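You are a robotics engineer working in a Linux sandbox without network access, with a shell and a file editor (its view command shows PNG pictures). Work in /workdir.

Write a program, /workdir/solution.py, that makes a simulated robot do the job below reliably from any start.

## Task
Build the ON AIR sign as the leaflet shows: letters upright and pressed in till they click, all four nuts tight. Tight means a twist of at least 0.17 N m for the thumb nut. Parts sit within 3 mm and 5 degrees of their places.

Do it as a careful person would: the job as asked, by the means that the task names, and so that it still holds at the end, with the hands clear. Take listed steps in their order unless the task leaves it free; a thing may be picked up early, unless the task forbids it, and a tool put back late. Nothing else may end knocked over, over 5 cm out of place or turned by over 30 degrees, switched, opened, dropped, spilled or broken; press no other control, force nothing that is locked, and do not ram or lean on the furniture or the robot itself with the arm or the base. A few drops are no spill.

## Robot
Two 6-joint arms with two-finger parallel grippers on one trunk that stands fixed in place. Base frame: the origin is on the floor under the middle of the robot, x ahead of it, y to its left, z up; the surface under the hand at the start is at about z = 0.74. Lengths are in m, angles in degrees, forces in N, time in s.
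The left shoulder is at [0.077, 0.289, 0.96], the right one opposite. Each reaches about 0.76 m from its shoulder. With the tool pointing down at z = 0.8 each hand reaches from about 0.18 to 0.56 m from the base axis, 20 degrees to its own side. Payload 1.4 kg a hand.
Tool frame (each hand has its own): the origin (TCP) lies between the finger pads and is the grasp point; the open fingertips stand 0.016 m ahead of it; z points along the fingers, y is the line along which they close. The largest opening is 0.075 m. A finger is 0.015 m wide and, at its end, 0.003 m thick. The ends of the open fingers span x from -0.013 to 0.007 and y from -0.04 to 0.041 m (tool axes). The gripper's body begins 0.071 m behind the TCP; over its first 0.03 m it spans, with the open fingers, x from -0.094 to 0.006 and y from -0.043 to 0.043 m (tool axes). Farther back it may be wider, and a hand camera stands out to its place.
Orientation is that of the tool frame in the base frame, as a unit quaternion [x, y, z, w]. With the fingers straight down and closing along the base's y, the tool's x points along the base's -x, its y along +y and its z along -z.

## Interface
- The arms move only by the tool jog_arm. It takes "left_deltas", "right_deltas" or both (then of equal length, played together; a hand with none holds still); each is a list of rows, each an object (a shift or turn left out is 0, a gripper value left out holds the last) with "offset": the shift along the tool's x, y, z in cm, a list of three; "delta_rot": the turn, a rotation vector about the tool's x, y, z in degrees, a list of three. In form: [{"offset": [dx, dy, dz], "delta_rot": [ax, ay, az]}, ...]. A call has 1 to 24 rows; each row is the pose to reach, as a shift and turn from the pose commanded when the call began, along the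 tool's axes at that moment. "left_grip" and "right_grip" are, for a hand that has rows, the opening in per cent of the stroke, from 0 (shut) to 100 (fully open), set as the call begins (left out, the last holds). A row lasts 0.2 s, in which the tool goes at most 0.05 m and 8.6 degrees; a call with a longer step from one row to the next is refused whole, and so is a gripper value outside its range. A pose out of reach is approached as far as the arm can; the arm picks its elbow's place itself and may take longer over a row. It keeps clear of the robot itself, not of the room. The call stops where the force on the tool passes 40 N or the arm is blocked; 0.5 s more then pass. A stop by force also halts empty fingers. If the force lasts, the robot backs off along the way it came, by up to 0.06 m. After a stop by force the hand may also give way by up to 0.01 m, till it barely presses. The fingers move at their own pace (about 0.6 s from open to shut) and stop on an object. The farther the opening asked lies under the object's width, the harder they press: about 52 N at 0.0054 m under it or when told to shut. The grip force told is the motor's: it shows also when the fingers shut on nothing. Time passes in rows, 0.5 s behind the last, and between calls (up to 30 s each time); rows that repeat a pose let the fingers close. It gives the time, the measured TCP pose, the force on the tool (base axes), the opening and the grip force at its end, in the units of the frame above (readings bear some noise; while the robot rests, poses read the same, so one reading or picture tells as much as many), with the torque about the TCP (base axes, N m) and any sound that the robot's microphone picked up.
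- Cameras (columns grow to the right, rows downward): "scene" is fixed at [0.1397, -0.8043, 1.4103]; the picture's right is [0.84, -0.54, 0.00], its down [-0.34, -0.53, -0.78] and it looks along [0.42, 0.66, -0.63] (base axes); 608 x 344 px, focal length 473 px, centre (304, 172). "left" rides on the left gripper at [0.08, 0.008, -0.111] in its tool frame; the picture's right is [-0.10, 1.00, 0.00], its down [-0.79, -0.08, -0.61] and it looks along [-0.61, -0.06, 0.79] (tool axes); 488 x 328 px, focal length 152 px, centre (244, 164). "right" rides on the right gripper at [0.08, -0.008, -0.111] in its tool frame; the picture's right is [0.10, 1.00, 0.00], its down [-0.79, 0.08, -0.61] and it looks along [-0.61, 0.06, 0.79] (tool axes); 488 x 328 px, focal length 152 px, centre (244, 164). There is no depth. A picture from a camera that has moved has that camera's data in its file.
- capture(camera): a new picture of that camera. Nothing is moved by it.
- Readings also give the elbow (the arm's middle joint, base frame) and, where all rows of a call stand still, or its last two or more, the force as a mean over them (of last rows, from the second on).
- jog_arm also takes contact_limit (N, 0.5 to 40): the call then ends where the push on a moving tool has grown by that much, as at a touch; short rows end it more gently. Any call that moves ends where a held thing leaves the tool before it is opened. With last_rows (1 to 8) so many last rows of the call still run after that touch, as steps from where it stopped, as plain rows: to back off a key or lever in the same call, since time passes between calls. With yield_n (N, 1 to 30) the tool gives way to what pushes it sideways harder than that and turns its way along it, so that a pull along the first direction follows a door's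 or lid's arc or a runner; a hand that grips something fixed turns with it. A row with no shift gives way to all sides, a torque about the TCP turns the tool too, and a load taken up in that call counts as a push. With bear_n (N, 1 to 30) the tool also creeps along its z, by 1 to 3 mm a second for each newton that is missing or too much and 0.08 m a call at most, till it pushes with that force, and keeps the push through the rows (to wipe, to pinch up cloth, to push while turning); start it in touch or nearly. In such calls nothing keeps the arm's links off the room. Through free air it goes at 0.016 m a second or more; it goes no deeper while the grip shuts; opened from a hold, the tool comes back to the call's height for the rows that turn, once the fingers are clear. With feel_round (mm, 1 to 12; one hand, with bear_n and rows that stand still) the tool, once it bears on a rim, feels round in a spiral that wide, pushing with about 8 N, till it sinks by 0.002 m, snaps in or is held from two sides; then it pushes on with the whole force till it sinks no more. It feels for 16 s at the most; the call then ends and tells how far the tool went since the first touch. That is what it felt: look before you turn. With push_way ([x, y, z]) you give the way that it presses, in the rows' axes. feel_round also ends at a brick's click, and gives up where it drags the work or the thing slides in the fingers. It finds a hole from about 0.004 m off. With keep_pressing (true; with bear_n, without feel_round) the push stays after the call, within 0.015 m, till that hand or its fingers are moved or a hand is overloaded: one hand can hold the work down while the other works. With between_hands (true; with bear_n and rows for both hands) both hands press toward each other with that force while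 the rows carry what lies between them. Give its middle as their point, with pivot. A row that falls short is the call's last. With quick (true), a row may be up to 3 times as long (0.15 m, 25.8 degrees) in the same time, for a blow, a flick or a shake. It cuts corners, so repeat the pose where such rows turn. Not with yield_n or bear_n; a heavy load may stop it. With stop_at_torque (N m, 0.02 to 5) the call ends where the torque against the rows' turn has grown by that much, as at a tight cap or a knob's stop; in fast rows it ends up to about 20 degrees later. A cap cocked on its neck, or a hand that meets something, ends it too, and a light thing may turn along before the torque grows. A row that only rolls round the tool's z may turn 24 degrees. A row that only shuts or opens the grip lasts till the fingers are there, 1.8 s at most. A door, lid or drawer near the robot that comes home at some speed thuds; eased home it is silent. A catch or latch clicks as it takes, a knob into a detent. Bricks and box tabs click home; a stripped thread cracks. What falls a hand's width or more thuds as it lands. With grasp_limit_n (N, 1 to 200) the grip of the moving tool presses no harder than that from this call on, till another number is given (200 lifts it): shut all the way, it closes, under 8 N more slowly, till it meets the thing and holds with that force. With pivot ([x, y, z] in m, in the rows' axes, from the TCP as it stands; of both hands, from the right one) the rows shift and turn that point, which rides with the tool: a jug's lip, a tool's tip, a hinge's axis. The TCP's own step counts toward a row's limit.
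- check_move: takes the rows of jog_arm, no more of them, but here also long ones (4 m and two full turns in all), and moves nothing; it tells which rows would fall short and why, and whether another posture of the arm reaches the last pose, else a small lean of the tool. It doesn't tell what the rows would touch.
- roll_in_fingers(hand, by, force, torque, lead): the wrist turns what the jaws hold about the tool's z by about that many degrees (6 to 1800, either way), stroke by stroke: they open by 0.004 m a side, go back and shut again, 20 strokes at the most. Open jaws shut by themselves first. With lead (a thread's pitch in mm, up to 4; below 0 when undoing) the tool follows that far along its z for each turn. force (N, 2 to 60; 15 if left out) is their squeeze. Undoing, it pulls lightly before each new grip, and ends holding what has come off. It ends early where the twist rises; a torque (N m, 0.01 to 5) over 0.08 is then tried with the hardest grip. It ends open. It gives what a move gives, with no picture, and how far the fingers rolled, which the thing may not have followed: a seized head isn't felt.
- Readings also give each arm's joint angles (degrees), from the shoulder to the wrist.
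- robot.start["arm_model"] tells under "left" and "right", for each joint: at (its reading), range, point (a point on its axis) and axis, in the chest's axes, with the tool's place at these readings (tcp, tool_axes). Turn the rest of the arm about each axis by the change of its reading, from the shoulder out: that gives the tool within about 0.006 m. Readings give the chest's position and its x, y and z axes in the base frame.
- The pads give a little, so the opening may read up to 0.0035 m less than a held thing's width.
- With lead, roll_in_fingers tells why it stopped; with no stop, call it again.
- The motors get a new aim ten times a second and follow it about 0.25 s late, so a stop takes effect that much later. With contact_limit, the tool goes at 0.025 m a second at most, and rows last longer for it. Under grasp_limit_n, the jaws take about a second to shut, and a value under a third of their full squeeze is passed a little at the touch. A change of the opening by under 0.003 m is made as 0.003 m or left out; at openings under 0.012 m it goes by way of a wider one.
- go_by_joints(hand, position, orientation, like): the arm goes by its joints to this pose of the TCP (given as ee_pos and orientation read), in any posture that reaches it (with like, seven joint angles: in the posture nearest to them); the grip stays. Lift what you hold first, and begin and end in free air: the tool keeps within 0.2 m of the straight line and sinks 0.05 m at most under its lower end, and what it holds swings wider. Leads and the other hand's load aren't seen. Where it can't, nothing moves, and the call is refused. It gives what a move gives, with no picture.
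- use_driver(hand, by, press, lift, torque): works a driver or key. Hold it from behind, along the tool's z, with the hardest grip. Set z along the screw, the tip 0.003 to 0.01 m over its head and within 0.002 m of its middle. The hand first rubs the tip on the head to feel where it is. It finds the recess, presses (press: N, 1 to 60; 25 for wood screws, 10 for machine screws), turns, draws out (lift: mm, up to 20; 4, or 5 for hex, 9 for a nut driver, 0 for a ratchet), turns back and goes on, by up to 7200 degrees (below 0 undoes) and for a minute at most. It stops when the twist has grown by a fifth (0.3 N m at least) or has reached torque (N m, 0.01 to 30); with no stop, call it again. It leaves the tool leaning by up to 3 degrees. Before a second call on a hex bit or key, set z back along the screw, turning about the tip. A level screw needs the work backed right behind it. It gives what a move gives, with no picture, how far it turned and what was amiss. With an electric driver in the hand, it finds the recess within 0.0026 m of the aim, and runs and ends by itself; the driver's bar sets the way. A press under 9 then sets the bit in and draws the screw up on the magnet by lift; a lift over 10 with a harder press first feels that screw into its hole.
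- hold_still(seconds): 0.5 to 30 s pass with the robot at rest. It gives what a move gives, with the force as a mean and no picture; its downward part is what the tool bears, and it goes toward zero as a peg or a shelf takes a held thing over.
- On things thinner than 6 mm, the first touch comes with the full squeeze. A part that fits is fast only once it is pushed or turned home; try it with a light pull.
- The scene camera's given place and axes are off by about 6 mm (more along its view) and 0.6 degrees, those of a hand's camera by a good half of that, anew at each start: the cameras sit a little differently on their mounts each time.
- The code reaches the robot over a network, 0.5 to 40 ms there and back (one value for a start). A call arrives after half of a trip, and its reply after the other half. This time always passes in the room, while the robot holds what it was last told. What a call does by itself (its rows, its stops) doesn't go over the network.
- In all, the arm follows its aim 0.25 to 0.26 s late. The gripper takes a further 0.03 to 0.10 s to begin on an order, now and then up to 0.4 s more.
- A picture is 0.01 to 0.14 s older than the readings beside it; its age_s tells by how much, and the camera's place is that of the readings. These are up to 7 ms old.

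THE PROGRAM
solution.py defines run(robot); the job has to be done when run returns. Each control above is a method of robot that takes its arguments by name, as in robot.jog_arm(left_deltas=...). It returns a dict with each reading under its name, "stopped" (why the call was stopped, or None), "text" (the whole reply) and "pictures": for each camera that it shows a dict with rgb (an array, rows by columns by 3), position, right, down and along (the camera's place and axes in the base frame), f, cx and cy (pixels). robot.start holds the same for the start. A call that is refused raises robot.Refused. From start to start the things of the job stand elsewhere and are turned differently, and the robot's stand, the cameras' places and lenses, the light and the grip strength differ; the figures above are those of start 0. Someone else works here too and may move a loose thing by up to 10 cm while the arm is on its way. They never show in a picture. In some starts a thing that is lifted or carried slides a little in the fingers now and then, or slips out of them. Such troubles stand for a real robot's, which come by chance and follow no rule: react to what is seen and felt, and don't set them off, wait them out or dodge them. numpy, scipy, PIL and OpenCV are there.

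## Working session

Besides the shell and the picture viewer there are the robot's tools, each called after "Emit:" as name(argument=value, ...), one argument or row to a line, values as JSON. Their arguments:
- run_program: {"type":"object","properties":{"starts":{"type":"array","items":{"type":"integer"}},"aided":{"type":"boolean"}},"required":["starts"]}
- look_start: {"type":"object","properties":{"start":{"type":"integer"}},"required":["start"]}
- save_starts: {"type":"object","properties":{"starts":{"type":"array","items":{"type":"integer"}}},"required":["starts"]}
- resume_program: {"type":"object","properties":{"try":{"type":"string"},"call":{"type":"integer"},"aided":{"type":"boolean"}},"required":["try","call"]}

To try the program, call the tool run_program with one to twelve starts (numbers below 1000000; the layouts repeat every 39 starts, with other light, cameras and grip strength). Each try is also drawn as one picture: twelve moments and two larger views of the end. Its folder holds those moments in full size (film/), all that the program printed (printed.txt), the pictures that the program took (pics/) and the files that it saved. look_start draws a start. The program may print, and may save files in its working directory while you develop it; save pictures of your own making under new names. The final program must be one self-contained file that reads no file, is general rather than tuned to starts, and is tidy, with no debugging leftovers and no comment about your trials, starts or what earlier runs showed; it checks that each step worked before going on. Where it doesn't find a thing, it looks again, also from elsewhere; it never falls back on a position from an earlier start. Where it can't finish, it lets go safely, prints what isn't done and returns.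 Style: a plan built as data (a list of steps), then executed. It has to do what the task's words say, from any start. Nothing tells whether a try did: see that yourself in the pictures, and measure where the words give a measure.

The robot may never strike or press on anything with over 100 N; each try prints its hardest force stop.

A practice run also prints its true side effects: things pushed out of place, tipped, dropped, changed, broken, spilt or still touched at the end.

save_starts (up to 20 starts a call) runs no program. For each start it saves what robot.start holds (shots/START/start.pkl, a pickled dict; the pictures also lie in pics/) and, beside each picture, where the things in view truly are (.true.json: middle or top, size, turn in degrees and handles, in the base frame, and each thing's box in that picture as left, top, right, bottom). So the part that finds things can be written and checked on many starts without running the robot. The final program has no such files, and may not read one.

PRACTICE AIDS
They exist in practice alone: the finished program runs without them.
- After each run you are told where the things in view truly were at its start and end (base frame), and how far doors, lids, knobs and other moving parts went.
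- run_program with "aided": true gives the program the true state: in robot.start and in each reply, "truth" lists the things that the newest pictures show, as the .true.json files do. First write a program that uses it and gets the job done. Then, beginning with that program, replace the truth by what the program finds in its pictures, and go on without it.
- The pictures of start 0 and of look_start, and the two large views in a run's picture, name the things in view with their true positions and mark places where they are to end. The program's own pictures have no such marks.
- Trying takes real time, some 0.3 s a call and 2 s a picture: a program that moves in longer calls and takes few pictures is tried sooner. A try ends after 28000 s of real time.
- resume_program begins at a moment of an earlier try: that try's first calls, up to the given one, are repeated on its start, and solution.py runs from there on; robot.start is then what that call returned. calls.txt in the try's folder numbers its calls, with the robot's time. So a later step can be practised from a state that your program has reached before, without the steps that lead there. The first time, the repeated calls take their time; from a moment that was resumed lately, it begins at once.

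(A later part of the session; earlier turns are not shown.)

```bash
cd /workdir && cat src/c_arm.py src/d_bench.py
```

```text
# ---------------------------------------------------------------------------------------------
# An arm: its true pose, and moves that allow for the friction in its joints
# ---------------------------------------------------------------------------------------------

# How an arm differs from its readings: the joints' offsets, their give per N m of the arm's own weight,
# the slack in the base joint, and the misplacement of the arm's foot and of the tool.
OFFSET, GIVE, SLACK, FOOT, TOOL = slice(0, 6), slice(6, 12), 12, slice(13, 19), slice(19, 25)
FAULT_MEAN = np.r_[np.zeros(6), 0, 0.08, 0.05, 0.8, 0.8, 0, 0.1, 0.01, 0, -0.004, 0, -1.0, 0, np.zeros(6)]
FAULT_SIGMA = np.r_[1, 1, 1, 2.5, 1.5, 2.5, 1e-3, 0.06, 0.06, 0.6, 0.8, 1e-3, 0.06,
                    0.008, 0.008, 0.008, 0.7, 1.0, 0.1, 4e-4, 4e-4, 4e-4, 0.2, 0.2, 0.2]
LAG = np.array([0.11, 0.7, 0.45, 0.38, 0.18, 0.22])
STIFFNESS = np.radians([80.0, 80, 80, 10, 10, 10])
FREE_FORCE = 3.5
ROW_SHIFT, ROW_TURN, ROWS = 0.044, 7.5, 24
SMALL_PART = circle(0.015, 0.01, 4)


class Setback(Exception):
    """Something went wrong that a fresh try may mend."""


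class Arm:
    def __init__(self, robot, name):
        self.robot, self.name, self.side = robot, name, SIDES[name]
        self.fault = FAULT_MEAN.copy()
        self.mount = camera_mount(self.side)
        self.lead = np.zeros(6)
        self.slack = 0.0
        self.load = None
        self.heard_click = False
        self.note(robot.start)

    def hear(self, reply):
        self.heard_click |= any(sound in reply.get("text", "").partition("heard:")[2] for sound in ("snap", "click"))
        return reply

    def note(self, reply):
        """Takes in the readings of a reply."""
        reading = frame(Rotation.from_quat(reply[self.name + "_orientation"]).as_matrix(), reply[self.name + "_ee_pos"])
        self.joints = backward(self.side, reading)
        self.opening = reply[self.name + "_gripper_width"]
        self.force = np.array(reply.get(self.name + "_mean force", reply[self.name + "_wrist_force"]))
        self.twist = reply[self.name + "_ft_torque"][Z]
        self.reply = self.hear(reply)
        return reply

    def true_pose(self, joints, fault=None, slack=None):
        """Where the tool is when the joints read so."""
        fault = self.fault if fault is None else fault
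        bent = joints + fault[OFFSET] + fault[GIVE] * gravity_load(self.side, joints)
        bent[..., 0] -= fault[SLACK] * (self.slack if slack is None else slack)
        foot = shift(*foot_of(self.side))
        return foot @ small_motion(fault[FOOT]) @ inverse(foot) @ forward(self.side, bent)[0] @ small_motion(fault[TOOL])

    @property
    def tool(self):
        return self.true_pose(self.joints)

    def joints_for(self, tool, slack=0.0):
        """The readings at which the tool truly has a pose (or each of several)."""
        foot = shift(*foot_of(self.side))
        ideal = foot @ inverse(foot @ small_motion(self.fault[FOOT])) @ tool @ inverse(small_motion(self.fault[TOOL]))
        bent = backward(self.side, ideal)
        joints = bent - self.fault[OFFSET]
        for _ in range(2):
            joints = bent - self.fault[OFFSET] - self.fault[GIVE] * gravity_load(self.side, joints)
        joints[..., 0] += self.fault[SLACK] * slack
        return joints

    def jacobian(self):
        """The tool's shift and turn (base axes, radians) per radian of each joint."""
        poses = forward(self.side, self.joints + np.vstack([np.zeros(6), 0.01 * np.eye(6)]))[0]
        turns = Rotation.from_matrix(poses[1:, :3, :3] @ poses[0, :3, :3].T).as_rotvec()
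        return np.c_[place_of(poses[1:]) - place_of(poses[0]), turns].T / np.radians(0.01)

    def send(self, aims, opening=None, pace=1.0, rest=1, **options):
        """Moves the joints' aims through these values; tells whether they were all reached."""
        aim, rows = self.joints + self.lead, []
        for target in aims:
            start = rows[-1] if rows else aim
            probe = forward(self.side, np.linspace(start, target, 9))[0]
            steps = as_step(inverse(probe[:-1]) @ probe[1:])
            count = 8 * max(norm(steps[:, :3]).max() / ROW_SHIFT, norm(steps[:, 3:]).max() / ROW_TURN) / pace
            rows += list(np.linspace(start, target, int(count) + 2)[1:])
        rows += [rows[-1]] * rest
        if opening is not None:
            options[self.name + "_grip"] = float(np.clip(100 * opening / STROKE, 0, 100))
        for first in range(0, len(rows), ROWS):
            batch = np.array(rows[first:first + ROWS])
            steps = as_step(inverse(forward(self.side, aim)[0]) @ forward(self.side, batch)[0])
            options[self.name + "_deltas"] = [{"offset": list(100 * s[:3]), "delta_rot": list(s[3:])} for s in steps]
            reply = self.note(self.robot.jog_arm(**options))
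            if reply["stopped"] or "out of reach" in reply["text"]:
                self.lead = np.zeros(6)
                return False
            aim = batch[-1]
        self.lead = aim - self.joints
        return True

    def follow(self, path, **options):
        """Moves the joints through these readings, each aim leading by what its joint will lag."""
        last, lead, aims = self.joints, self.lead, []
        for joints in path:
            moves = np.abs(joints - last) > 0.012
            lead = np.where(moves, np.sign(joints - last) * LAG, lead)
            self.slack = np.clip(self.slack + (joints[0] - last[0]) / 0.1, -1, 1) if moves[0] else self.slack
            aims += [last + lead] * bool(not aims and moves.any()) + [np.where(moves, joints, last) + lead]
            last = np.where(moves, joints, last)
        done = self.send(aims, **options)
        if done and norm(self.force) < FREE_FORCE + (COVER_WEIGHT if self.load and self.load.kind == "cover" else 0):
            self.lead = lead.clip(-LAG, LAG)
        return done

    def line(self, goal, start=None, spacing=0.012):
        """The readings along the straight way to a tool pose."""
        start = self.tool if start is None else start
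        step = as_step(inverse(start) @ goal)
        return self.joints_for(between(start, goal, 1 + int(max(norm(step[:3]) / spacing, norm(step[3:]) / 6))), self.slack)

    def glide(self, goal, **options):
        path = self.line(goal)
        if joint_room(path).min() < 0:
            raise Setback("a place is out of reach")
        return self.follow(path, **options)

    def miss(self, goal, points=SMALL_PART):
        """How far these points on the tool lie from where a goal has them: sideways, and up or down."""
        errors = carry(self.tool, points) - carry(goal, points)
        return np.array([norm(errors[:, :2]).max(), abs(errors[:, 2].mean())])

    def alight(self, goal, tolerance, points=SMALL_PART):
        """Comes down on a pose from just above, where the joints' friction is best foreseen; tells whether it was met."""
        for attempt in range(6):
            for height in (0.014, 0.005, 0):
                self.glide(shift(z=height) @ goal)
            if (self.miss(goal, points) < np.array(tolerance) * (1 + 0.2 * attempt)).all():
                return True
        return False

    def grip(self, opening, force=200):
        """Opens or shuts the fingers where they are."""
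        self.send([self.joints + self.lead], opening, rest=0, grasp_limit_n=force)

    def holds_load(self):
        return max(0.001, self.load.width - 0.006) < self.opening < self.load.width + 0.003

    def give_under(self, force, point):
        """How far beyond the joints their aims must lie for the tool to push so at a point."""
        wrench = np.r_[force, np.cross(point - place_of(self.tool), force)]
        return self.jacobian().T @ wrench / STIFFNESS

    def picture(self):
        picture = self.hear(self.robot.capture(camera=self.name))["pictures"][self.name]
        return View(picture, self.tool @ self.mount, self.tool, self.opening, self.joints, self.slack)

    def aim_view(self, view):
        """Gives a view of this arm the pose that the calibration now tells."""
        view.tool = self.true_pose(view.joints, slack=view.slack)
        view.camera = view.tool @ self.mount
        return view

    def learn_mount(self, views):
        """Finds the camera's true place on the hand from the fingers in its pictures."""
        covariance = spread(0.003, 0.3)
        for view in views + views[:1]:
            fit = fit_fingers(self.aim_view(view), covariance + spread(3e-4, 0.01))
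            if fit.agreed.min() >= 8:
                self.mount = inverse(fit.pose) @ view.camera
                covariance = inverse(inverse(covariance) + fit.information)


class Calibration:
    """A Kalman filter over both arms' faults and the case's x, y and yaw, fed with views of the case."""
    JITTER = spread(3e-4, 0.07)

    def __init__(self, arms):
        self.arms = arms
        self.state = np.r_[np.tile(FAULT_MEAN, len(arms)), np.zeros(3)]
        self.covariance = np.diag(np.r_[np.tile(FAULT_SIGMA, len(arms)), 1, 1, 100] ** 2)
        self.probes = np.r_[np.tile(FAULT_SIGMA, len(arms)), 1e-3, 1e-3, 0.1] * 0.01

    @staticmethod
    def case_at(state):
        return shift(*state[-3:-1], TABLE) @ turn(Z, state[-1])

    @property
    def case(self):
        return self.case_at(self.state)

    def fault_of(self, arm, state):
        return state[:-3].reshape(len(self.arms), -1)[self.arms.index(arm)]

    def loosen_case(self, distance, degrees, pose=None):
        """Allows for the case having been moved, to about a pose if one is given."""
        self.covariance[-3:, -3:] += np.diag([distance, distance, degrees]) ** 2
        if pose is not None:
            self.state[-3:] = *place_of(pose)[:2], yaw_of(pose)

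    def predict(self, arm, view, state):
        """The case in the tool's frame, its slopes by the state, and its scatter from the arm's jitter."""
        def seen(at):
            return inverse(arm.true_pose(view.joints, self.fault_of(arm, at), view.slack)) @ self.case_at(at)

        case = seen(state)
        slopes = as_step(inverse(case) @ np.array([seen(state + probe) for probe in np.diag(self.probes)])).T / self.probes
        lever = as_step(inverse(case) @ np.array([small_motion(step) for step in 1e-4 * np.eye(6)]) @ case).T / 1e-4
        return case, slopes, lever @ self.JITTER @ lever.T

    def doubt(self, arm, view):
        """The covariance of the case's pose in a view."""
        _, slopes, jitter = self.predict(arm, view, self.state)
        return slopes @ self.covariance @ slopes.T + jitter

    def update(self, arm, view, fit):
        """Learns from the case as fitted in a view, and brings the view's pose up to date."""
        measured, state = inverse(view.tool) @ fit.pose, self.state
        for _ in range(3):
            case, slopes, jitter = self.predict(arm, view, state)
            scatter = slopes @ self.covariance @ slopes.T + jitter + 2 * inverse(fit.information + 1e-3 * np.eye(6))
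            gain = self.covariance @ slopes.T @ inverse(scatter)
            state = self.state + gain @ (as_step(inverse(case) @ measured) + slopes @ (state - self.state))
        self.state, self.covariance = state, self.covariance - gain @ scatter @ gain.T
        for each in self.arms:
            each.fault = self.fault_of(each, state)
        return arm.aim_view(view).tool @ measured


# ---------------------------------------------------------------------------------------------
# What is known of the table, kept up to date from the pictures
# ---------------------------------------------------------------------------------------------

def shape_of(kind):
    """The corners of a box round a part."""
    if kind in RINGS:
        ring = RINGS[kind]
        return box_corners((-ring.radius, -ring.radius, 0), (ring.radius, ring.radius, ring.height))
    return COVER if kind == "cover" else TILE * (1, 1, 1.35)


def radius_of(kind):
    return RINGS[kind].radius if kind in RINGS else norm(TILE[-1, :2])


BACKDROP = box_corners((0, -1, 0), (0.3, 1, 0.5))


@dataclass(eq=False)
class Part:
    """A part, the sharpness of the view that told its pose, how often it was seen, and whether it has
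    landed askew or on something. A fitted part's pose is in the case's frame."""
    kind: str
    pose: np.ndarray
    sharpness: float = 0.0
    sightings: int = 1
    astray: bool = False


class Bench:
    def __init__(self, arms):
        self.calibration = Calibration(arms)
        self.case = None
        self.stand = None
        self.cover_in_stand = True
        self.cover = None
        self.loose = []
        self.fitted = []
        self.bare = None
        self.depth = 0.0

    @property
    def letters(self):
        return [part.kind for part in self.fitted if part.kind in POCKETS]

    def fitted_at(self, kind, seat):
        return next((part for part in self.fitted if part.kind == kind and flat_gap(part.pose, seat) < 0.01), None)

    def fixtures(self, but=None):
        """Case, studs, fitted parts and stand, each as a pose and the corners of a box."""
        stud = box_corners((-STUD_RADIUS, -STUD_RADIUS, 0), (STUD_RADIUS, STUD_RADIUS, STUD_TOP))
        things = [(self.case, CASE)] + [(self.case @ shift(*xy), stud) for xy in STUDS]
        things += [(self.case @ part.pose, shape_of(part.kind)) for part in self.fitted if part is not but]
        if self.cover is not None and but != "cover":
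            things.append((self.case @ self.cover, COVER))
        return things + [(self.stand, STAND)] * (self.stand is not None)

    def obstacles(self, but=None):
        things = self.fixtures(but) + [(part.pose, shape_of(part.kind)) for part in self.loose if part is not but]
        if self.cover_in_stand and self.stand is not None and but != "cover":
            things.append((self.stand @ COVER_IN_STAND, COVER + 0.004 * np.sign(COVER)))
        return things + [(shift(self.depth + 0.04, 0, TABLE) @ turn(Y, 30), BACKDROP)]

    def room_at(self, spots, but=None):
        """How far spots on the table (x and y) lie from the nearest thing."""
        things = [carry(pose, surface_points(corners, 0.01))[:, :2] for pose, corners in self.obstacles(but)[:-1]]
        return np.minimum(spatial.KDTree(np.vstack(things)).query(spots)[0], self.depth + 0.05 - spots[..., 0])

    def see_case(self, arm, view, hiding=(), cover=None):
        """Fits the case where a view shows enough of it, and returns its pose as that view has it."""
        cover = self.case @ self.cover if cover is None and self.cover is not None else cover
        covered = cover is not None
        others = list(hiding) + [carry(self.case @ part.pose, shape_of(part.kind)) for part in self.fitted if part.kind in RINGS]
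        others += [carry(cover, strip) for strip in BORDER if covered]
        doubt = self.calibration.doubt(arm, view) * 4 + spread((0.002, 0.002, 3e-4), (0.05, 0.05, 0.5))
        reaches = (12, 8, 5, 3, 2, 1.5) if doubt[:3, :3].trace() > 0.008 ** 2 else (5, 3, 2, 1.5)
        fit = fit_case(view, self.calibration.case, doubt, self.letters, others, reaches, covered)
        if fit.seen.sum() < 24 or view.sharpness(place_of(fit.pose)) < 0.15:
            return None
        if min(fit.share(), fit.share(slice(1, None)) if fit.seen[1:].sum() >= 12 else 1) < (0.5 if covered else 0.65):
            fit = find_case(view, 0.1, self.letters) if fit.seen[1:].sum() > 24 else None
            if fit is None:
                return None
        if flat_gap(fit.pose, self.calibration.case) > 0.001 + 2 * np.sqrt(doubt[:2, :2].trace()):
            self.calibration.loosen_case(0.05, 20, fit.pose)
        pose = self.calibration.update(arm, view, fit)
        self.case = self.calibration.case
        return pose

    def see_parts(self, view, hiding=()):
        """Notes the loose parts in a view, and forgets those that it plainly does not show."""
        shapes = list(hiding) + [carry(*thing) for thing in self.fixtures()]
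        clear = view.hiding(shapes)
        found = find_tiles(view, [letter for letter in POCKETS if letter not in self.letters], clear)
        tiles = found + [(part.kind, part.pose) for part in self.loose if part.kind in POCKETS and
                         part.kind not in dict(found)]
        clear_of_tiles = view.hiding(shapes + [carry(pose, TILE) for _, pose in tiles])
        wanted = [kind for kind in RINGS if sum(part.kind == kind for part in self.fitted) < len(STUDS)]
        found += [ring for kind in wanted for ring in find_rings(view, kind, clear_of_tiles)]
        unseen = [part for part in self.loose if not part.astray]
        for kind, pose in found:
            sharpness = view.sharpness(place_of(pose))
            twins = [part for part in unseen if part.kind == kind and flat_gap(part.pose, pose) < 0.016]
            if not twins:
                self.loose.append(Part(kind, pose, sharpness))
                continue
            part = min(twins, key=lambda twin: flat_gap(twin.pose, pose))
            unseen.remove(part)
            part.sightings += 1
            if sharpness > 0.7 * part.sharpness or sharpness > 0.5:
                part.pose, part.sharpness = pose, sharpness
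        veiled = shapes + [carry(self.stand @ COVER_IN_STAND, COVER)] * self.cover_in_stand if self.stand is not None else shapes
        clear = view.hiding(veiled)
        for part in unseen:
            plain = view.sees(view.project(carry(part.pose, shape_of(part.kind))), clear, 8).all()
            if plain and view.sharpness(place_of(part.pose)) > min(0.4, max(0.27, part.sharpness)):
                part.sightings = min(part.sightings - 1, 1) if view.sharpness(place_of(part.pose)) < 0.6 else 0
        self.loose = [part for part in self.loose if part.sightings > 0]
        self.depth = max([self.depth] + [part.pose[0, 3] for part in self.loose if part.sightings > 1])

    def see_strays(self, views):
        """Notes the parts that are missing from the table and that these views show elsewhere."""
        self.loose = [part for part in self.loose if not part.astray]
        sure = [part.kind for part in self.loose if part.sightings > 1] + self.letters
        strays = {}
        for view in views:
            for kind, pose in find_tiles(view, [letter for letter in POCKETS if letter not in sure], view.gripper, True):
                strays.setdefault(kind, []).append(Part(kind, pose, view.sharpness(place_of(pose)), astray=True))
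        strays = [max(parts, key=lambda part: part.sharpness) for parts in strays.values()]
        strays = [part for part in strays if part.pose[2, 3] > TABLE + 0.008]
        self.loose = [part for part in self.loose if part.kind not in [stray.kind for stray in strays]] + strays

    def see_stand(self, views):
        """Fits the cover in its stand, after a search if it is not where it was."""
        for search in (False, True):
            pose = find_stand(views) if search else self.stand
            if pose is None:
                continue
            covariance, agreed, seen = spread((0.012, 3e-4, 0.006), (0.2, 2, 0.1)), 0, 0
            for view in views:
                hiding = [carry(self.case, CASE), carry(pose, STAND)]
                fit = fit_cover(view, COVER, pose @ COVER_IN_STAND, covariance + spread(3e-4, 0.05), hiding, (5, 3, 2, 1.5))
                if fit.agreed.sum() >= 15 and fit.share() > 0.4:
                    stand = fit.pose @ inverse(COVER_IN_STAND)
                    pose = shift(*place_of(fit.pose)[:2], TABLE) @ turn(Z, yaw_of(stand))
                    covariance = inverse(inverse(covariance) + 0.1 * fit.information)
                    agreed += fit.agreed.sum()
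            if agreed >= 25:
                self.stand, self.depth = pose, max(self.depth, carry(pose, COVER)[:, 0].max())
                return True
        return False

    def see_table(self, views):
        """Maps where these views show bare table."""
        plans = [Plan(view, TABLE, 0.005) for view in views]
        bare = np.zeros(plans[0].seen.shape, bool)
        for plan in plans:
            rgb = plan.draw(plan.view.rgb)
            bare |= plan.seen & (rgb.min(axis=2) > 0.62) & (np.ptp(rgb, axis=2) < 0.1)
        room = ndimage.distance_transform_edt(np.pad(bare, 1))[1:-1, 1:-1] * plans[0].cell
        self.bare = plans[0].low + 4 * plans[0].cell * np.argwhere(room[::4, ::4] > 0.04)
```

```bash
cd /workdir && cat src/e_route.py; sed -n 1,250p src/f_hands.py
```

```text
# ---------------------------------------------------------------------------------------------
# Keeping the arms clear of things, and choosing how to hold a part
# ---------------------------------------------------------------------------------------------

def finger_balls():
    """Balls (x, y, z, radius) over a finger, with y counted outward from its gripping face."""
    balls = []
    for z, back, thickness in ((17, -4, 3), (9, -11, 3.6), (1, -18, 5), (-8, -26, 7.5), (-18, -35, 10),
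                               (-30, -47, 15), (-42, -64, 20), (-55, -87, 22)):
        for x in np.linspace(back, 6, min(int((6 - back) / 9) + 2, 8)):
            balls += [(x, y, z, 1.5 + 0.05 * (17 - z)) for y in (0, thickness)]
    return np.array(balls) / 1000


FINGER_BALLS = finger_balls()
HAND_BALLS = np.array([(x, y, z, 12) for x in (-88, -66, -44, -22, 0) for y in (-36, -12, 12, 36) for z in (-76, -94)] +
                      [(-44, 0, z, 36) for z in (-115, -140, -166)] +
                      [(10, 0, -125, 16), (35, 0, -122, 16), (58, 0, -120, 16), (85, 0, -117, 27)]) / 1000
FINGER_FACE = FINGER_BALLS[FINGER_BALLS[:, 1] == 0, :3]
FINGER_SKIM = 0.003
SLAB = (shift(), box_corners((-0.2, -0.45, 0.80), (0.165, 0.45, 0.86)))


def arm_balls(arm, joints, opening):
    """Balls over the fingers, the hand and the links at each of several postures, as centres and radii."""
    tool = arm.true_pose(joints)
    ideal, links = forward(arm.side, joints)
    shoulder, elbow, pitch, yaw = np.moveaxis(carry(tool @ inverse(ideal), links), 1, 0)
    motor = np.cross(pitch - yaw, turn(Z, -arm.side * joints[:, 0])[:, :3, 1])
    hand = np.vstack([np.c_[on_finger(FINGER_BALLS[:, :3], sign, opening), FINGER_BALLS[:, 3]] for sign in (-1, 1)] + [HAND_BALLS])
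    limbs = [yaw - 0.55 * motor] + [pitch + share * (elbow - pitch) for share in (0, 0.2, 0.4, 0.6, 0.8, 1)]
    centres = np.concatenate([carry(tool, hand[:, :3]), np.stack(limbs, axis=1)], axis=1)
    return centres, np.r_[hand[:, 3], np.full(len(limbs), 0.04)], np.linspace(shoulder, elbow, 6, axis=1)


def clearance(arm, joints, opening, obstacles, other, other_joints, load=None):
    """The least gap at each posture between the arm (with the points of its load, in the tool frame) and
    the table, the obstacles and the rest of the robot. Gaps over 0.02 m are not told apart."""
    centres, radii, upper_arm = arm_balls(arm, joints, opening)
    hand, bulky = radii < 0.04, radii > 0.015
    neighbour, sizes, _ = arm_balls(other, other_joints[None], other.opening)
    neighbour, sizes = neighbour[0, sizes > 0.01], sizes[sizes > 0.01]
    gaps = np.minimum((norm(centres[:, bulky, None] - neighbour) - radii[bulky, None] - sizes).min(axis=(1, 2)) - 0.01,
                      (norm(centres[:, bulky & hand, None] - upper_arm[:, None]).min(axis=2) - radii[bulky & hand]).min(axis=1) - 0.05)
    centres[:, radii < 0.01, 2] += FINGER_SKIM
    if load is not None:
        centres, radii = np.concatenate([centres, carry(arm.true_pose(joints), load)], axis=1), np.r_[radii, np.zeros(len(load))]
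    lowest = centres[..., 2] - radii
    gaps = np.minimum(gaps, lowest.min(axis=1) - TABLE).clip(max=0.02)
    for pose, corners in obstacles + [SLAB]:
        low, high = carry(pose, corners).min(axis=0) - 0.02, carry(pose, corners).max(axis=0) + 0.02
        rows, columns = np.nonzero((lowest < high[2]) & (centres[..., 0] + radii > low[0]) & (centres[..., 0] - radii < high[0]))
        local = carry(inverse(pose), centres[rows, columns])
        outside = np.maximum(corners[0] - local, local - corners[-1])
        np.minimum.at(gaps, rows, norm(outside.clip(0)) + outside.max(axis=1).clip(max=0) - radii[columns])
    return gaps


def surface_points(corners, spacing=0.012):
    """Points over a box."""
    axes = [np.linspace(a, b, int((b - a) / spacing) + 2) for a, b in zip(corners[0], corners[-1])]
    return np.array(list(itertools.product(*axes)))


def way_up(arm, joints, level):
    """The postures from one straight up to a level, drawn in toward the arm's foot as far as its reach demands."""
    tool = arm.true_pose(joints)
    inward = (foot_of(arm.side) - place_of(tool))[:2]
    if tool[2, 3] < level:
        for pull in np.arange(0, 0.2, 0.01):
            path = arm.line(shift(*(pull * inward / norm(inward)), level - tool[2, 3]) @ tool, tool)
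            if (strain(path[-1]) < np.inf) and joint_room(path).min() > 0:
                return np.vstack([joints, path])
    return joints[None]


def route(arm, goal, gaps_at):
    """The lowest clear way to a posture: up, across and down. None if there is none."""
    best, best_margin = None, -0.008
    for level in TABLE + np.array([0.045, 0.065, 0.085, 0.11, 0.135, 0.16, 0.19, 0.22]):
        up, down = way_up(arm, arm.joints, level), way_up(arm, goal, level)[::-1]
        across = np.linspace(up[-1], down[0], 2 + int(np.abs(down[0] - up[-1]).max() / 1.5))
        path = np.vstack([up, across, down])
        places = place_of(forward(arm.side, path)[0])
        gaps, gone = gaps_at(path), np.r_[0, np.cumsum(norm(np.diff(places, axis=0)))]
        wanted = np.minimum(gaps[0] + 0.2 * (gone - 0.04).clip(0), gaps[-1] + 0.2 * (gone[-1] - gone - 0.04).clip(0))
        margin = (gaps - (wanted - 0.002).clip(max=0.016)).min()
        if margin > best_margin + 0.001:
            best, best_margin = np.vstack([up[2::2], up[-1], down[0], down[::-2][::-1]]), margin
        if margin >= 0:
            break
    return best


@dataclass(frozen=True, eq=False)
class Hold:
    """A way to hold a part: the tool's pose in the part's frame, the part's width between the fingers,
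    the tool's pitch, and the height of the fingertips above the part's foot."""
    pose: np.ndarray
    width: float
    pitch: float
    lift: float


def holds_of(kind):
    lift = {"sleeve": 0.006, "nut": 0.0035}.get(kind, 0.0075)
    sides = [(0, 2 * RINGS[kind].radius)] if kind in RINGS else [(0, 0.052), (180, 0.052), (90, 0.042), (270, 0.042)]
    holds = []
    for (yaw, width), pitch in itertools.product(sides, (0, -5, 5, -10, 10, -17, 17, -25, 25, -33, 33, -40, 40, -47, 47)):
        pose = turn(Z, yaw) @ turn(Y, -pitch) @ DOWN @ shift(z=-0.011)
        holds.append(Hold(shift(z=lift - carry(pose, FINGER_FACE)[:, 2].min()) @ pose, width, pitch, lift))
    return holds


def presses():
    """Tool poses that put the lowest point of the shut fingertips at the origin."""
    heading, tilt, roll = np.array(list(itertools.product(range(-90, 91, 10), range(0, 66, 7), range(-135, 136, 15)))).T
    poses = (turn(Z, heading) @ turn(Y, -tilt) @ turn(Z, roll) @ DOWN)[(tilt > 0) | (heading == 0)]
    tips = carry(poses, FINGER_FACE[:5])
    weights = special.softmax(-tips[..., 2:] / 0.001, axis=1)
    poses[:, :3, 3] = -(tips * weights).sum(axis=1)
    return poses


PRESSES = presses()
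PRESS_TILTS = 180 - lean_of(PRESSES)


def twins_of(kind):
    """The turns that leave a part looking the same."""
    return turn(Z, np.arange(0, 360, 15 if kind in RINGS else 180 if kind in SAME_UPSIDE_DOWN else 360))


def strain(joints):
    """How awkward postures are; infinite where they cannot be taken."""
    room = joint_room(joints)
    cost = np.clip(10 - room, 0, 10) * 0.3 + np.clip(45 - joints[..., 2], 0, 30) * 0.1 + np.abs(joints[..., 5]) / 200
    return np.where(room > 2, cost, np.inf)


# ---------------------------------------------------------------------------------------------
# Looking round, travelling, picking up and putting down
# ---------------------------------------------------------------------------------------------

# Where the left tool goes to look round, as x, y, z, yaw and outward tilt. The first is its place of rest.
LOOKOUTS = [(0.28, 0.42, 0.93, 0, 0), (0.46, 0.44, 0.92, 30, 10), (0.58, 0.32, 0.92, -10, 30),
            (0.52, 0.10, 0.93, -20, 20), (0.40, 0.10, 0.92, -90, 0), (0.36, 0.08, 0.93, 0, 5)]
PICK_ROOM, RELEASE_ROOM = 0.018, 0.005
HOVER = 0.04
SETTING_PITCH = 17
GRIP_FORCE, TOUCH_FORCE, DRAG_FORCE = 35, 2.2, 4.5
GIVE_PER_NEWTON = 0.00011
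NUDGES = (0, 0, 0, 0.001, -0.001, 0.001, -0.001, 0.002, -0.002, 0.003, -0.003)


def lookout_pose(arm, x, y, z, yaw, tilt):
    return shift(x, arm.side * y, z) @ turn(Z, arm.side * yaw) @ turn(Y, -tilt) @ DOWN


def lookout(arm, *place):
    return arm.joints_for(lookout_pose(arm, *place))


@dataclass(eq=False)
class Load:
    """A part in the fingers. Its pose in the tool frame is `pose` as last seen, and `felt` as told by touch."""
    kind: str
    pose: np.ndarray
    width: float
    felt: np.ndarray = None


class Hands:
    def __init__(self, robot):
        self.robot = robot
        self.arms = [Arm(robot, name) for name in SIDES]
        self.bench = Bench(self.arms)

    def other(self, arm):
        return self.arms[1 - self.arms.index(arm)]

    @property
    def clicked(self):
        """Whether the letter now being fitted has been heard to click home."""
        return len(self.bench.letters) < len(POCKETS) and any(arm.heard_click for arm in self.arms)

    def survey(self):
        """Looks round with both hands, calibrates the arms on the case and finds everything."""
        bench, views = self.bench, {}
        for arm in self.arms:
            arm.follow([lookout(arm, *LOOKOUTS[0])], opening=STROKE)
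        for arm in self.arms:
            views[arm] = []
            for place in LOOKOUTS:
                arm.follow([lookout(arm, *place)])
                views[arm].append(arm.picture())
            arm.learn_mount(views[arm])
            fits = [(find_case(arm.aim_view(view), 1), view) for view in views[arm][3:]]
            if not any(fit for fit, _ in fits):
                raise Setback("the case is not to be seen")
            fit, first = max((pair for pair in fits if pair[0]), key=lambda pair: pair[0].agreed.sum())
            if bench.case is None:
                bench.calibration.loosen_case(0, 0, fit.pose)
            bench.calibration.update(arm, first, fit)
            bench.case = bench.calibration.case
            for view in views[arm][::-1]:
                if view is not first:
                    bench.see_case(arm, arm.aim_view(view))
            case = bench.case @ turn(Z, 180 * (bench.case[1, 0] * arm.side < 0))
            for reach, yaw, tilt in ((0.04, -60, 10), (0.12, 50, 10), (0.08, 0, 5)):
                x, y, _ = carry(case, (reach, 0, 0))
                for back in np.arange(0, 0.2, 0.02):
                    joints = lookout(arm, x + 0.02 - back, y * arm.side, 0.885, yaw, tilt + 100 * back)
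                    if strain(joints) < 3:
                        arm.follow([joints])
                        views[arm].append(arm.picture())
                        bench.see_case(arm, views[arm][-1])
                        break
            arm.follow([lookout(arm, *LOOKOUTS[0])])
        views = [arm.aim_view(view) for arm in self.arms for view in views[arm]]
        bench.see_stand(views)
        bench.see_table(views)
        for view in views:
            bench.see_parts(view)

    def look_round(self):
        """Looks at the case, the stand and the loose parts afresh from all the lookouts."""
        views = []
        for arm in self.arms:
            for place in LOOKOUTS:
                self.travel(arm, lookout(arm, *place))
                views.append((arm, self.look(arm)[0]))
            self.rest(arm)
        views = [arm.aim_view(view) for arm, view in views]
        if self.bench.cover_in_stand:
            self.bench.see_stand(views)
        for view in views:
            self.bench.see_parts(view)
        self.bench.see_strays(views)

    def withdraw(self):
        """Sets down what the hands still hold, and takes them to rest, the upper one first."""
        for arm in sorted(self.arms, key=lambda arm: -arm.tool[2, 3]):
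            if arm.load and not arm.holds_load():
                arm.load = None
            if arm.load and self.clicked:
                self.release(arm)
            if arm.load and arm.load.kind != "cover":
                self.set_aside(arm)
            if not arm.load:
                self.rest(arm)

    def recover(self):
        self.withdraw()
        if not any(arm.load for arm in self.arms):
            self.look_round()

    def salvage(self, part):
        """Takes a stray part by sight alone and stands it on the table."""
        def see_from(arm):
            view = self.look(arm)[0]
            pose = fit_tile(view, part.kind, part.pose, spread(0.008, 8), view.gripper, (3, 2, 1.2, 0.6, 0, 0, 0))
            if pose is None:
                self.bench.loose.remove(part)
                raise Setback(f"the fallen {part.kind} is not where it was")
            part.pose = pose

        see_from(self.watch(carry(part.pose, shape_of(part.kind)), self.arms))
        if part.pose[2, 3] < TABLE + 0.004 and lean_of(part.pose) < 6:
            part.pose, part.astray = shift(*part.pose[:2, 3], TABLE) @ turn(Z, yaw_of(part.pose)), False
            return
        holds = holds_of(part.kind)
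        costs = [self.grasp_costs(arm, part.pose, part.kind, holds, PICK_ROOM, part)[0] + [abs(hold.pitch) / 10 for hold in holds]
                 for arm in self.arms]
        arm, hold = self.cheapest(costs, holds, f"the fallen {part.kind} cannot be taken")
        self.travel(arm, self.hover(arm, self.twin_for(arm, part, hold) @ hold.pose), hold.width + PICK_ROOM)
        see_from(arm)
        self.take(arm, part, self.twin_for(arm, part, hold), hold)
        self.set_aside(arm)

    def cheapest(self, costs, choices, failure):
        """The arm and the choice with the least cost, of a row of costs for each arm."""
        if not np.isfinite(np.min(costs)):
            raise Setback(failure)
        side, index = np.unravel_index(np.argmin(costs), np.shape(costs))
        return self.arms[side], choices[index]

    def set_aside(self, arm):
        """Puts the held part down on the nearest free spot."""
        load, spots = arm.load, self.bench.bare[self.bench.room_at(self.bench.bare) > 0.045]
        hold = min(holds_of(load.kind), key=lambda hold: np.abs((hold.pose @ load.pose)[:3, :3] - np.eye(3)).sum())
        for spot in spots[np.argsort(norm(spots - arm.tool[:2, 3]))]:
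            cost, pose = self.grasp_costs(arm, shift(*spot, TABLE) @ turn(Z, yaw_of(arm.tool @ load.pose)), load.kind, [hold], PICK_ROOM)
            if cost[0] < 3:
                return self.put_down(arm, pose[0])
        raise Setback(f"there is no room to put the {load.kind} down")

    def gaps(self, arm, joints, opening, but=None):
        """The clearance of an empty hand at some postures, once the other arm has gone to rest."""
        other = self.other(arm)
        return clearance(arm, joints, opening, self.bench.obstacles(but), other, lookout(other, *LOOKOUTS[0]))

    def gaps_now(self, arm, joints):
        """The clearance at some postures with both hands as they are."""
        other = self.other(arm)
        points = arm.load and carry(arm.load.pose, surface_points(shape_of(arm.load.kind)))
        held = [(other.tool @ other.load.pose, shape_of(other.load.kind))] if other.load else []
        return clearance(arm, joints, arm.opening, self.bench.obstacles() + held, other, other.joints, points)

    def travel(self, arm, goal, opening=None):
        """Takes an arm to a posture by a clear way. The other one goes to rest first, unless it holds something."""
        if not self.other(arm).load:
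            self.rest(self.other(arm))
        if opening is not None and opening < arm.opening - 0.002:
            arm.grip(opening)
        self.go(arm, goal)
        if opening is not None and opening > arm.opening + 0.002:
            arm.grip(opening)

    def go(self, arm, goal):
        path = route(arm, goal, lambda joints: self.gaps_now(arm, joints))
        if path is None:
            raise Setback("no clear way")
        if not arm.follow(path):
            raise Setback("the arm was stopped on its way")

    def rest(self, arm):
        goal = lookout(arm, *LOOKOUTS[0])
        if np.abs(arm.joints - goal).max() > 5:
            self.go(arm, goal)

    def viewpoint(self, arm, points):
        """The posture from which an arm's camera shows most of some points, and how well (0 if not at all)."""
        x, y = points[:, :2].mean(axis=0)
        places = itertools.product(x + np.array([-0.12, -0.06, 0, 0.06]), y * arm.side + np.array([-0.05, 0.03, 0.11, 0.19, 0.27]),
                                   (0.86, 0.9, 0.94), range(-90, 91, 30), (0, 15, 30))
        joints = arm.joints_for(np.array([lookout_pose(arm, *place) for place in places]))
        joints = joints[strain(joints) < 2]
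        if not len(joints):
            return None, 0.0
        cameras = arm.true_pose(joints) @ arm.mount
        local = carry(inverse(cameras), points)
        across, down = np.moveaxis(local[..., :2] / np.maximum(local[..., 2:], 1e-3), -1, 0)
        shown = (np.abs(across) < 1.4) & (down > -0.95) & (down < np.where(np.abs(across) > 0.75, 0.35, -0.2))
        quality = shown * np.minimum((place_of(cameras)[:, None] - points)[..., 2] / norm(local) ** 2, 6) / 6
        balls, radii, _ = arm_balls(self.other(arm), self.other(arm).joints[None], self.other(arm).opening)
        best = None, 0.0
        for index in np.argsort(-quality.mean(axis=1)):
            if quality[index].mean() <= best[1]:
                break
            rays = points - place_of(cameras[index])
            offsets = balls[0, radii > 0.004] - place_of(cameras[index])
            shares = np.clip(offsets @ rays.T / norm(rays) ** 2, 0, 1)
            free = (norm(offsets[:, None] - shares[..., None] * rays) > radii[radii > 0.004, None] + 0.005).all(axis=0)
            if (quality[index] * free).mean() > best[1] and self.gaps_now(arm, joints[index, None])[0] > 0.018:
                best = joints[index], (quality[index] * free).mean()
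        return best

    def watch(self, points, arms):
        """Sends that one of these arms to look at some points which will see them best, and returns it."""
        (joints, quality), arm = max(((self.viewpoint(arm, points), arm) for arm in arms), key=lambda pair: pair[0][1])
        if not quality:
            raise Setback("there is no place to look from")
        self.go(arm, joints)
        return arm

    def grasp_costs(self, arm, pose, kind, holds, room, but=None):
        """For each hold, the cost of taking it on a part at a pose, and the part's best twin pose for it."""
        twins = pose @ twins_of(kind)
        tools = twins[None] @ np.array([hold.pose for hold in holds])[:, None]
        joints = arm.joints_for(tools)
        costs = strain(joints) + 0.5 * np.minimum(strain(arm.joints_for(shift(z=0.03) @ tools)), 6)
        for width in {hold.width for hold in holds}:
            chosen = np.isfinite(costs) & np.array([hold.width == width for hold in holds])[:, None]
            if chosen.any():
                gaps = self.gaps(arm, joints[chosen], width + room, but)
                costs[chosen] += np.where(gaps > 0.001, 2000 * (0.005 - gaps).clip(0), np.inf)
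        return costs.min(axis=1), twins[costs.argmin(axis=1)]

    def twin_for(self, arm, part, hold):
        """That twin of a part's pose on which an arm best takes a hold."""
        cost, twin = self.grasp_costs(arm, part.pose, part.kind, [hold], PICK_ROOM, part)
        if not np.isfinite(cost[0]):
            raise Setback(f"the {part.kind} cannot be taken so")
        return twin[0]

    def hover(self, arm, tool, height=HOVER):
        return way_up(arm, arm.joints_for(tool), tool[2, 3] + height)[-1]
```

```bash
cd /workdir && sed -n 251,500p src/f_hands.py
```

```text
    def look(self, arm):
        """Takes a picture, measures the held part and the case in it, and returns it with the case's pose."""
        view = arm.picture()
        if arm.load:
            self.gauge(arm, view)
        case = self.bench.see_case(arm, view, self.hiding(arm, view))
        return view, self.bench.case if case is None else case

    @staticmethod
    def hiding(arm, view):
        return [carry(view.tool @ arm.load.pose, shape_of(arm.load.kind))] if arm.load else []

    def gauge(self, arm, view):
        """Measures where the held part sits in the fingers."""
        load = arm.load
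        if not arm.holds_load():
            raise Setback(f"the {load.kind} is not in the fingers")
        start, closing = view.tool @ load.felt, np.abs(load.felt[1, :3]) > 0.7
        sigma = np.where(closing, 0.0005, (0.003, 0.003, 0.0003))
        if load.kind in RINGS:
            painting = fit_ring(view, load.kind, start, sigma, view.gripper, -0.001)
            pose = painting and painting.pose
        else:
            pose = fit_tile(view, load.kind, start, spread(sigma, 0.7), np.zeros_like(view.gripper))
        if pose is not None:
            load.pose = inverse(view.tool) @ pose

    def touch_down(self, arm, tool):
        """Goes down to a tool pose, and on until something bears the tool."""
        for depth in (0.004, 0.008, 0.012):
            arm.glide(shift(z=-depth) @ tool, rest=2)
            if arm.force[2] > TOUCH_FORCE:
                return
        raise Setback("nothing was felt where something should be")

    def find(self, arm, part, tool_for, opening):
        """Hovers over a part until a picture shows it where it was thought to be; returns that picture."""
        for _ in range(4):
            self.travel(arm, self.hover(arm, tool_for()), opening)
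            before, sightings = part.pose, part.sightings
            view = self.look(arm)[0]
            self.bench.see_parts(view)
            if 0 < part.sightings <= sightings:
                view = self.look(self.watch(carry(part.pose, shape_of(part.kind)), [arm]))[0]
                self.bench.see_parts(view)
                self.travel(arm, self.hover(arm, tool_for()))
            if part.sightings <= min(sightings, 1):
                break
            if flat_gap(before, part.pose) < 0.008:
                return view
        raise Setback(f"the {part.kind} is not where it was")

    def pick(self, arm, part, hold):
        """Takes a loose part up from the table."""
        view = self.find(arm, part, lambda: self.twin_for(arm, part, hold) @ hold.pose, hold.width + PICK_ROOM)
        twins = part.pose @ twins_of(part.kind)
        if part.kind in RINGS:
            twins = shift(*place_of(part.pose)) @ turn(Z, [yaw_of(arm.tool @ inverse(hold.pose))])
        pose = twins[np.argmax(twins[:, :2, 0] @ (arm.tool @ inverse(hold.pose))[:2, 0])]
        tool = pose @ hold.pose
        arm.follow(way_up(arm, arm.joints_for(tool), tool[2, 3] + HOVER)[::-1])
        self.touch_down(arm, shift(z=-hold.lift) @ tool)
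        rise = carry(arm.tool, FINGER_FACE)[:, 2].min() + GIVE_PER_NEWTON * arm.force[2] - TABLE
        if rise > 0.008:
            raise Setback(f"a finger came down on something beside the {part.kind}")
        top = carry(pose, (0, 0, shape_of(part.kind)[-1, 2]))
        sight = top - place_of(view.camera)
        pose = shift(*(sight * rise / sight[2])) @ pose
        self.take(arm, part, pose, hold)

    def take(self, arm, part, pose, hold):
        """Comes down on a part that is known to have a pose, and shuts the fingers on it."""
        if not arm.alight(pose @ hold.pose, (0.003, 0.0015)):
            raise Setback("the arm does not come to its place")
        arm.grip(0, GRIP_FORCE)
        self.bench.loose.remove(part)
        felt = frame(inverse(hold.pose)[:3, :3], place_of(inverse(arm.tool) @ pose) * (1, 0, 1))
        arm.load = Load(part.kind, felt, hold.width, felt)
        self.look(arm)

    def release(self, arm, room=RELEASE_ROOM):
        """Opens the fingers and lifts them clear."""
        arm.grip(arm.load.width + room)
        arm.load = None
        arm.follow(way_up(arm, arm.joints, arm.tool[2, 3] + 0.03))

    def put_down(self, arm, pose):
        """Sets the held part on the table."""
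        self.travel(arm, self.hover(arm, pose @ inverse(arm.load.pose), 0.02))
        self.look(arm)
        tool = pose @ inverse(arm.load.pose)
        arm.glide(shift(z=0.004) @ tool)
        self.touch_down(arm, tool)
        lying = arm.tool @ arm.load.pose
        arm.glide(arm.tool)
        part = Part(arm.load.kind, shift(*place_of(lying)[:2], TABLE) @ turn(Z, yaw_of(lying)))
        self.bench.loose.append(part)
        self.release(arm, PICK_ROOM)
        return part

    def lower(self, arm, seat, lip):
        """Feels the lip above a seat with the held part set askew, then pecks until the part has gone past it."""
        load = arm.load

        def goal_for(case, offset):
            return case @ shift(z=lip) @ seat @ offset @ inverse(load.pose)

        def bearing(goal):
            return (arm.tool - goal)[2, 3] + GIVE_PER_NEWTON * arm.force[2]

        askew = shift(y=0.0045) if load.kind in RINGS else turn(Z, 9)
        self.travel(arm, self.hover(arm, goal_for(self.bench.case, askew), 0.018))
        goal = goal_for(self.look(arm)[1], askew)
        arm.alight(shift(z=0.005) @ goal, (0.002, 0.003))
        self.touch_down(arm, goal)
        level = bearing(goal)
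        if abs(level) > 0.0025:
            load.felt, level = inverse(arm.tool) @ shift(z=-level) @ arm.tool @ load.felt, 0.0
        for nudge in NUDGES:
            arm.follow(way_up(arm, arm.joints_for(goal), goal[2, 3] + 0.018)[-1:])
            goal = shift(*goal[:2, 0] * nudge, level) @ goal_for(self.look(arm)[1], shift())
            arm.alight(shift(z=0.004) @ goal, (0.0012, 0.003), carry(load.pose, SMALL_PART))
            arm.glide(shift(z=-0.006) @ goal, rest=2)
            if bearing(goal) < -0.0022 or self.clicked:
                return
        raise Setback(f"the {load.kind} does not go onto its place")

    def direct_ways(self, part, place, holds):
        """The cheapest way for each arm to take a part to a place, as (cost, arm, hold, the place's twin)."""
        ways = []
        for arm in self.arms:
            costs, twins = self.grasp_costs(arm, place, part.kind, holds, RELEASE_ROOM, part)
            costs = costs + [abs(hold.pitch) / 10 for hold in holds]
            useful = np.flatnonzero(np.isfinite(costs))
            if len(useful):
                costs = costs[useful] + self.grasp_costs(arm, part.pose, part.kind, [holds[i] for i in useful], PICK_ROOM, part)[0]
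                best = useful[costs.argmin()]
                ways.append((costs.min(), arm, holds[best], twins[best]))
        return min(ways, key=lambda way: way[0], default=(np.inf, None, None, None))

    def relay_way(self, part, place, holds):
        """The cheapest way to take a part to a free spot from which an arm can take it on to a place."""
        spots = self.bench.bare[self.bench.room_at(self.bench.bare, part) > 0.045]
        giver, taker = (min(self.arms, key=lambda arm: norm((place_of(pose) - foot_of(arm.side))[:2])) for pose in (part.pose, place))
        reaches = np.array([norm(spots - foot_of(arm.side)[:2]) for arm in (giver, taker)])
        effort = (30 * (reaches - 0.43).clip(0) + 30 * (0.25 - reaches).clip(0)).sum(axis=0) + norm(spots - part.pose[:2, 3]) + norm(spots - place[:2, 3])
        ways = []
        for _ in range(6):
            spot = spots[effort.argmin()]
            effort = effort + 100 * (norm(spots - spot) < 0.05)
            for yaw in (0,) if part.kind in RINGS else range(0, 360, 45):
                pose = shift(*spot, TABLE) @ turn(Z, yaw)
                cost, *way = self.direct_ways(part, pose, holds_of(part.kind))
                if np.isfinite(cost):
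                    before, part.pose = part.pose, pose
                    ways.append((cost + min(self.direct_ways(part, place, holds)[0], 50), *way))
                    part.pose = before
            if any(way[0] < 8 for way in ways):
                break
        return min(ways, key=lambda way: way[0], default=(np.inf, None, None, None))

    def drag_way(self, part):
        """How to drag a part under the fingertips toward a spot where it can be pinched: the arm, the tool's
        pose from the pressed point, and the part's shift. None if there is no way."""
        top = carry(part.pose, (0, 0, shape_of(part.kind)[-1, 2] - 0.002 * (part.kind in POCKETS)))
        shifts = circle(1, 0, 16)[:, None] * np.arange(0, 0.23, 0.015)[:, None]
        room = self.bench.room_at((top + shifts)[..., :2], part) - radius_of(part.kind)
        free = np.logical_and.accumulate(room >= min(room[0, 0], 0.006), axis=1)
        ways = {}
        for arm in self.arms:
            costs = self.press_costs(arm, shift(*top) @ PRESSES, part) + PRESS_TILTS / 30
            usable = np.argsort(costs)[:min(np.isfinite(costs).sum(), 120)]
            for index in usable[::len(usable) // 15 + 1]:
                along_way = np.full(free.shape, np.inf)
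                along_way[free] = self.press_costs(arm, np.array([shift(*(top + by)) for by in shifts[free]]) @ PRESSES[index], part)
                along_way = np.maximum.accumulate(along_way, axis=1) + costs[index] + 30 * norm(shifts)
                for spot in map(tuple, np.argwhere(np.isfinite(along_way) & (norm(shifts) > 0.02))):
                    if along_way[spot] < ways.get(spot, (np.inf,))[0]:
                        ways[spot] = along_way[spot], arm, PRESSES[index], shifts[spot]
        ways = [way[1:] for way in sorted(ways.values(), key=lambda way: way[0])]
        for arm, press, by in ways:
            if self.grasp_costs(arm, shift(*by) @ part.pose, part.kind, holds_of(part.kind), PICK_ROOM + 0.012, part)[0].min() < 3:
                return arm, press, by
        return min(ways, key=lambda way: norm(top + way[2] - foot_of(way[0].side)), default=None)

    def press_costs(self, arm, tools, part):
        joints = arm.joints_for(tools)
        costs = strain(joints)
        reached = np.isfinite(costs)
        if reached.any():
            gaps = self.gaps(arm, joints[reached], 0, part)
            costs[reached] += np.where(gaps > 0.003, 400 * (0.012 - gaps).clip(0), np.inf)
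        return costs

    def drag(self, part, arm, press, by):
        """Presses the shut fingertips on a part and draws it along the table."""
        point = shift(z=shape_of(part.kind)[-1, 2]) @ shift(*(-0.005 * by / norm(by) * (part.kind in RINGS))) @ press
        self.find(arm, part, lambda: shift(*place_of(part.pose)) @ point, 0.0)
        tool = shift(*place_of(part.pose)) @ point
        arm.alight(shift(z=0.005) @ tool, (0.0015 if part.kind in RINGS else 0.004, 0.003))
        self.touch_down(arm, tool)
        depth = arm.tool[2, 3] - tool[2, 3] + GIVE_PER_NEWTON * arm.force[2] - 0.003
        for share in np.linspace(0, 1, int(norm(by) / 0.02) + 2)[1:]:
            arm.glide(shift(*(share * by[:2]), depth) @ tool, rest=2)
            depth += np.clip((arm.force[2] - DRAG_FORCE) / 2500, -0.002, 0.002)
        part.pose, part.sharpness = shift(*by) @ part.pose, 0.0
        arm.follow(way_up(arm, arm.joints, arm.tool[2, 3] + HOVER))
        self.bench.see_parts(self.look(arm)[0])

    def fetch(self, kind, seat):
        """Picks a part of a kind up so that it can go onto a seat. Returns the arm and the seat's twin for it."""
        holds = [hold for hold in holds_of(kind) if abs(hold.pitch) <= SETTING_PITCH]
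        for _ in range(6):
            for part in [part for part in self.bench.loose if part.kind == kind and part.astray]:
                self.salvage(part)
            place = self.bench.case @ seat
            parts = sorted((part for part in self.bench.loose if part.kind == kind), key=lambda part: flat_gap(part.pose, place))
            if not parts:
                raise Setback(f"no {kind} is to be seen")
            (cost, arm, hold, twin), part = min(((self.direct_ways(part, place, holds), part) for part in parts), key=lambda pair: pair[0][0])
            for other in parts if cost > 9 else ():
                relay_cost, *relay = self.relay_way(other, place, holds)
                if relay_cost + 4 < cost:
                    self.pick(relay[0], other, relay[1])
                    self.put_down(relay[0], relay[2])
                    break
            else:
                if not np.isfinite(cost):
                    way = self.drag_way(part)
                    if way is None:
                        raise Setback(f"no {kind} can be reached")
                    self.drag(part, *way)
                    continue
                twin = inverse(self.bench.case) @ twin
                self.pick(arm, part, hold)
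                return arm, twin
        raise Setback(f"the {kind} cannot be brought to its place")
```

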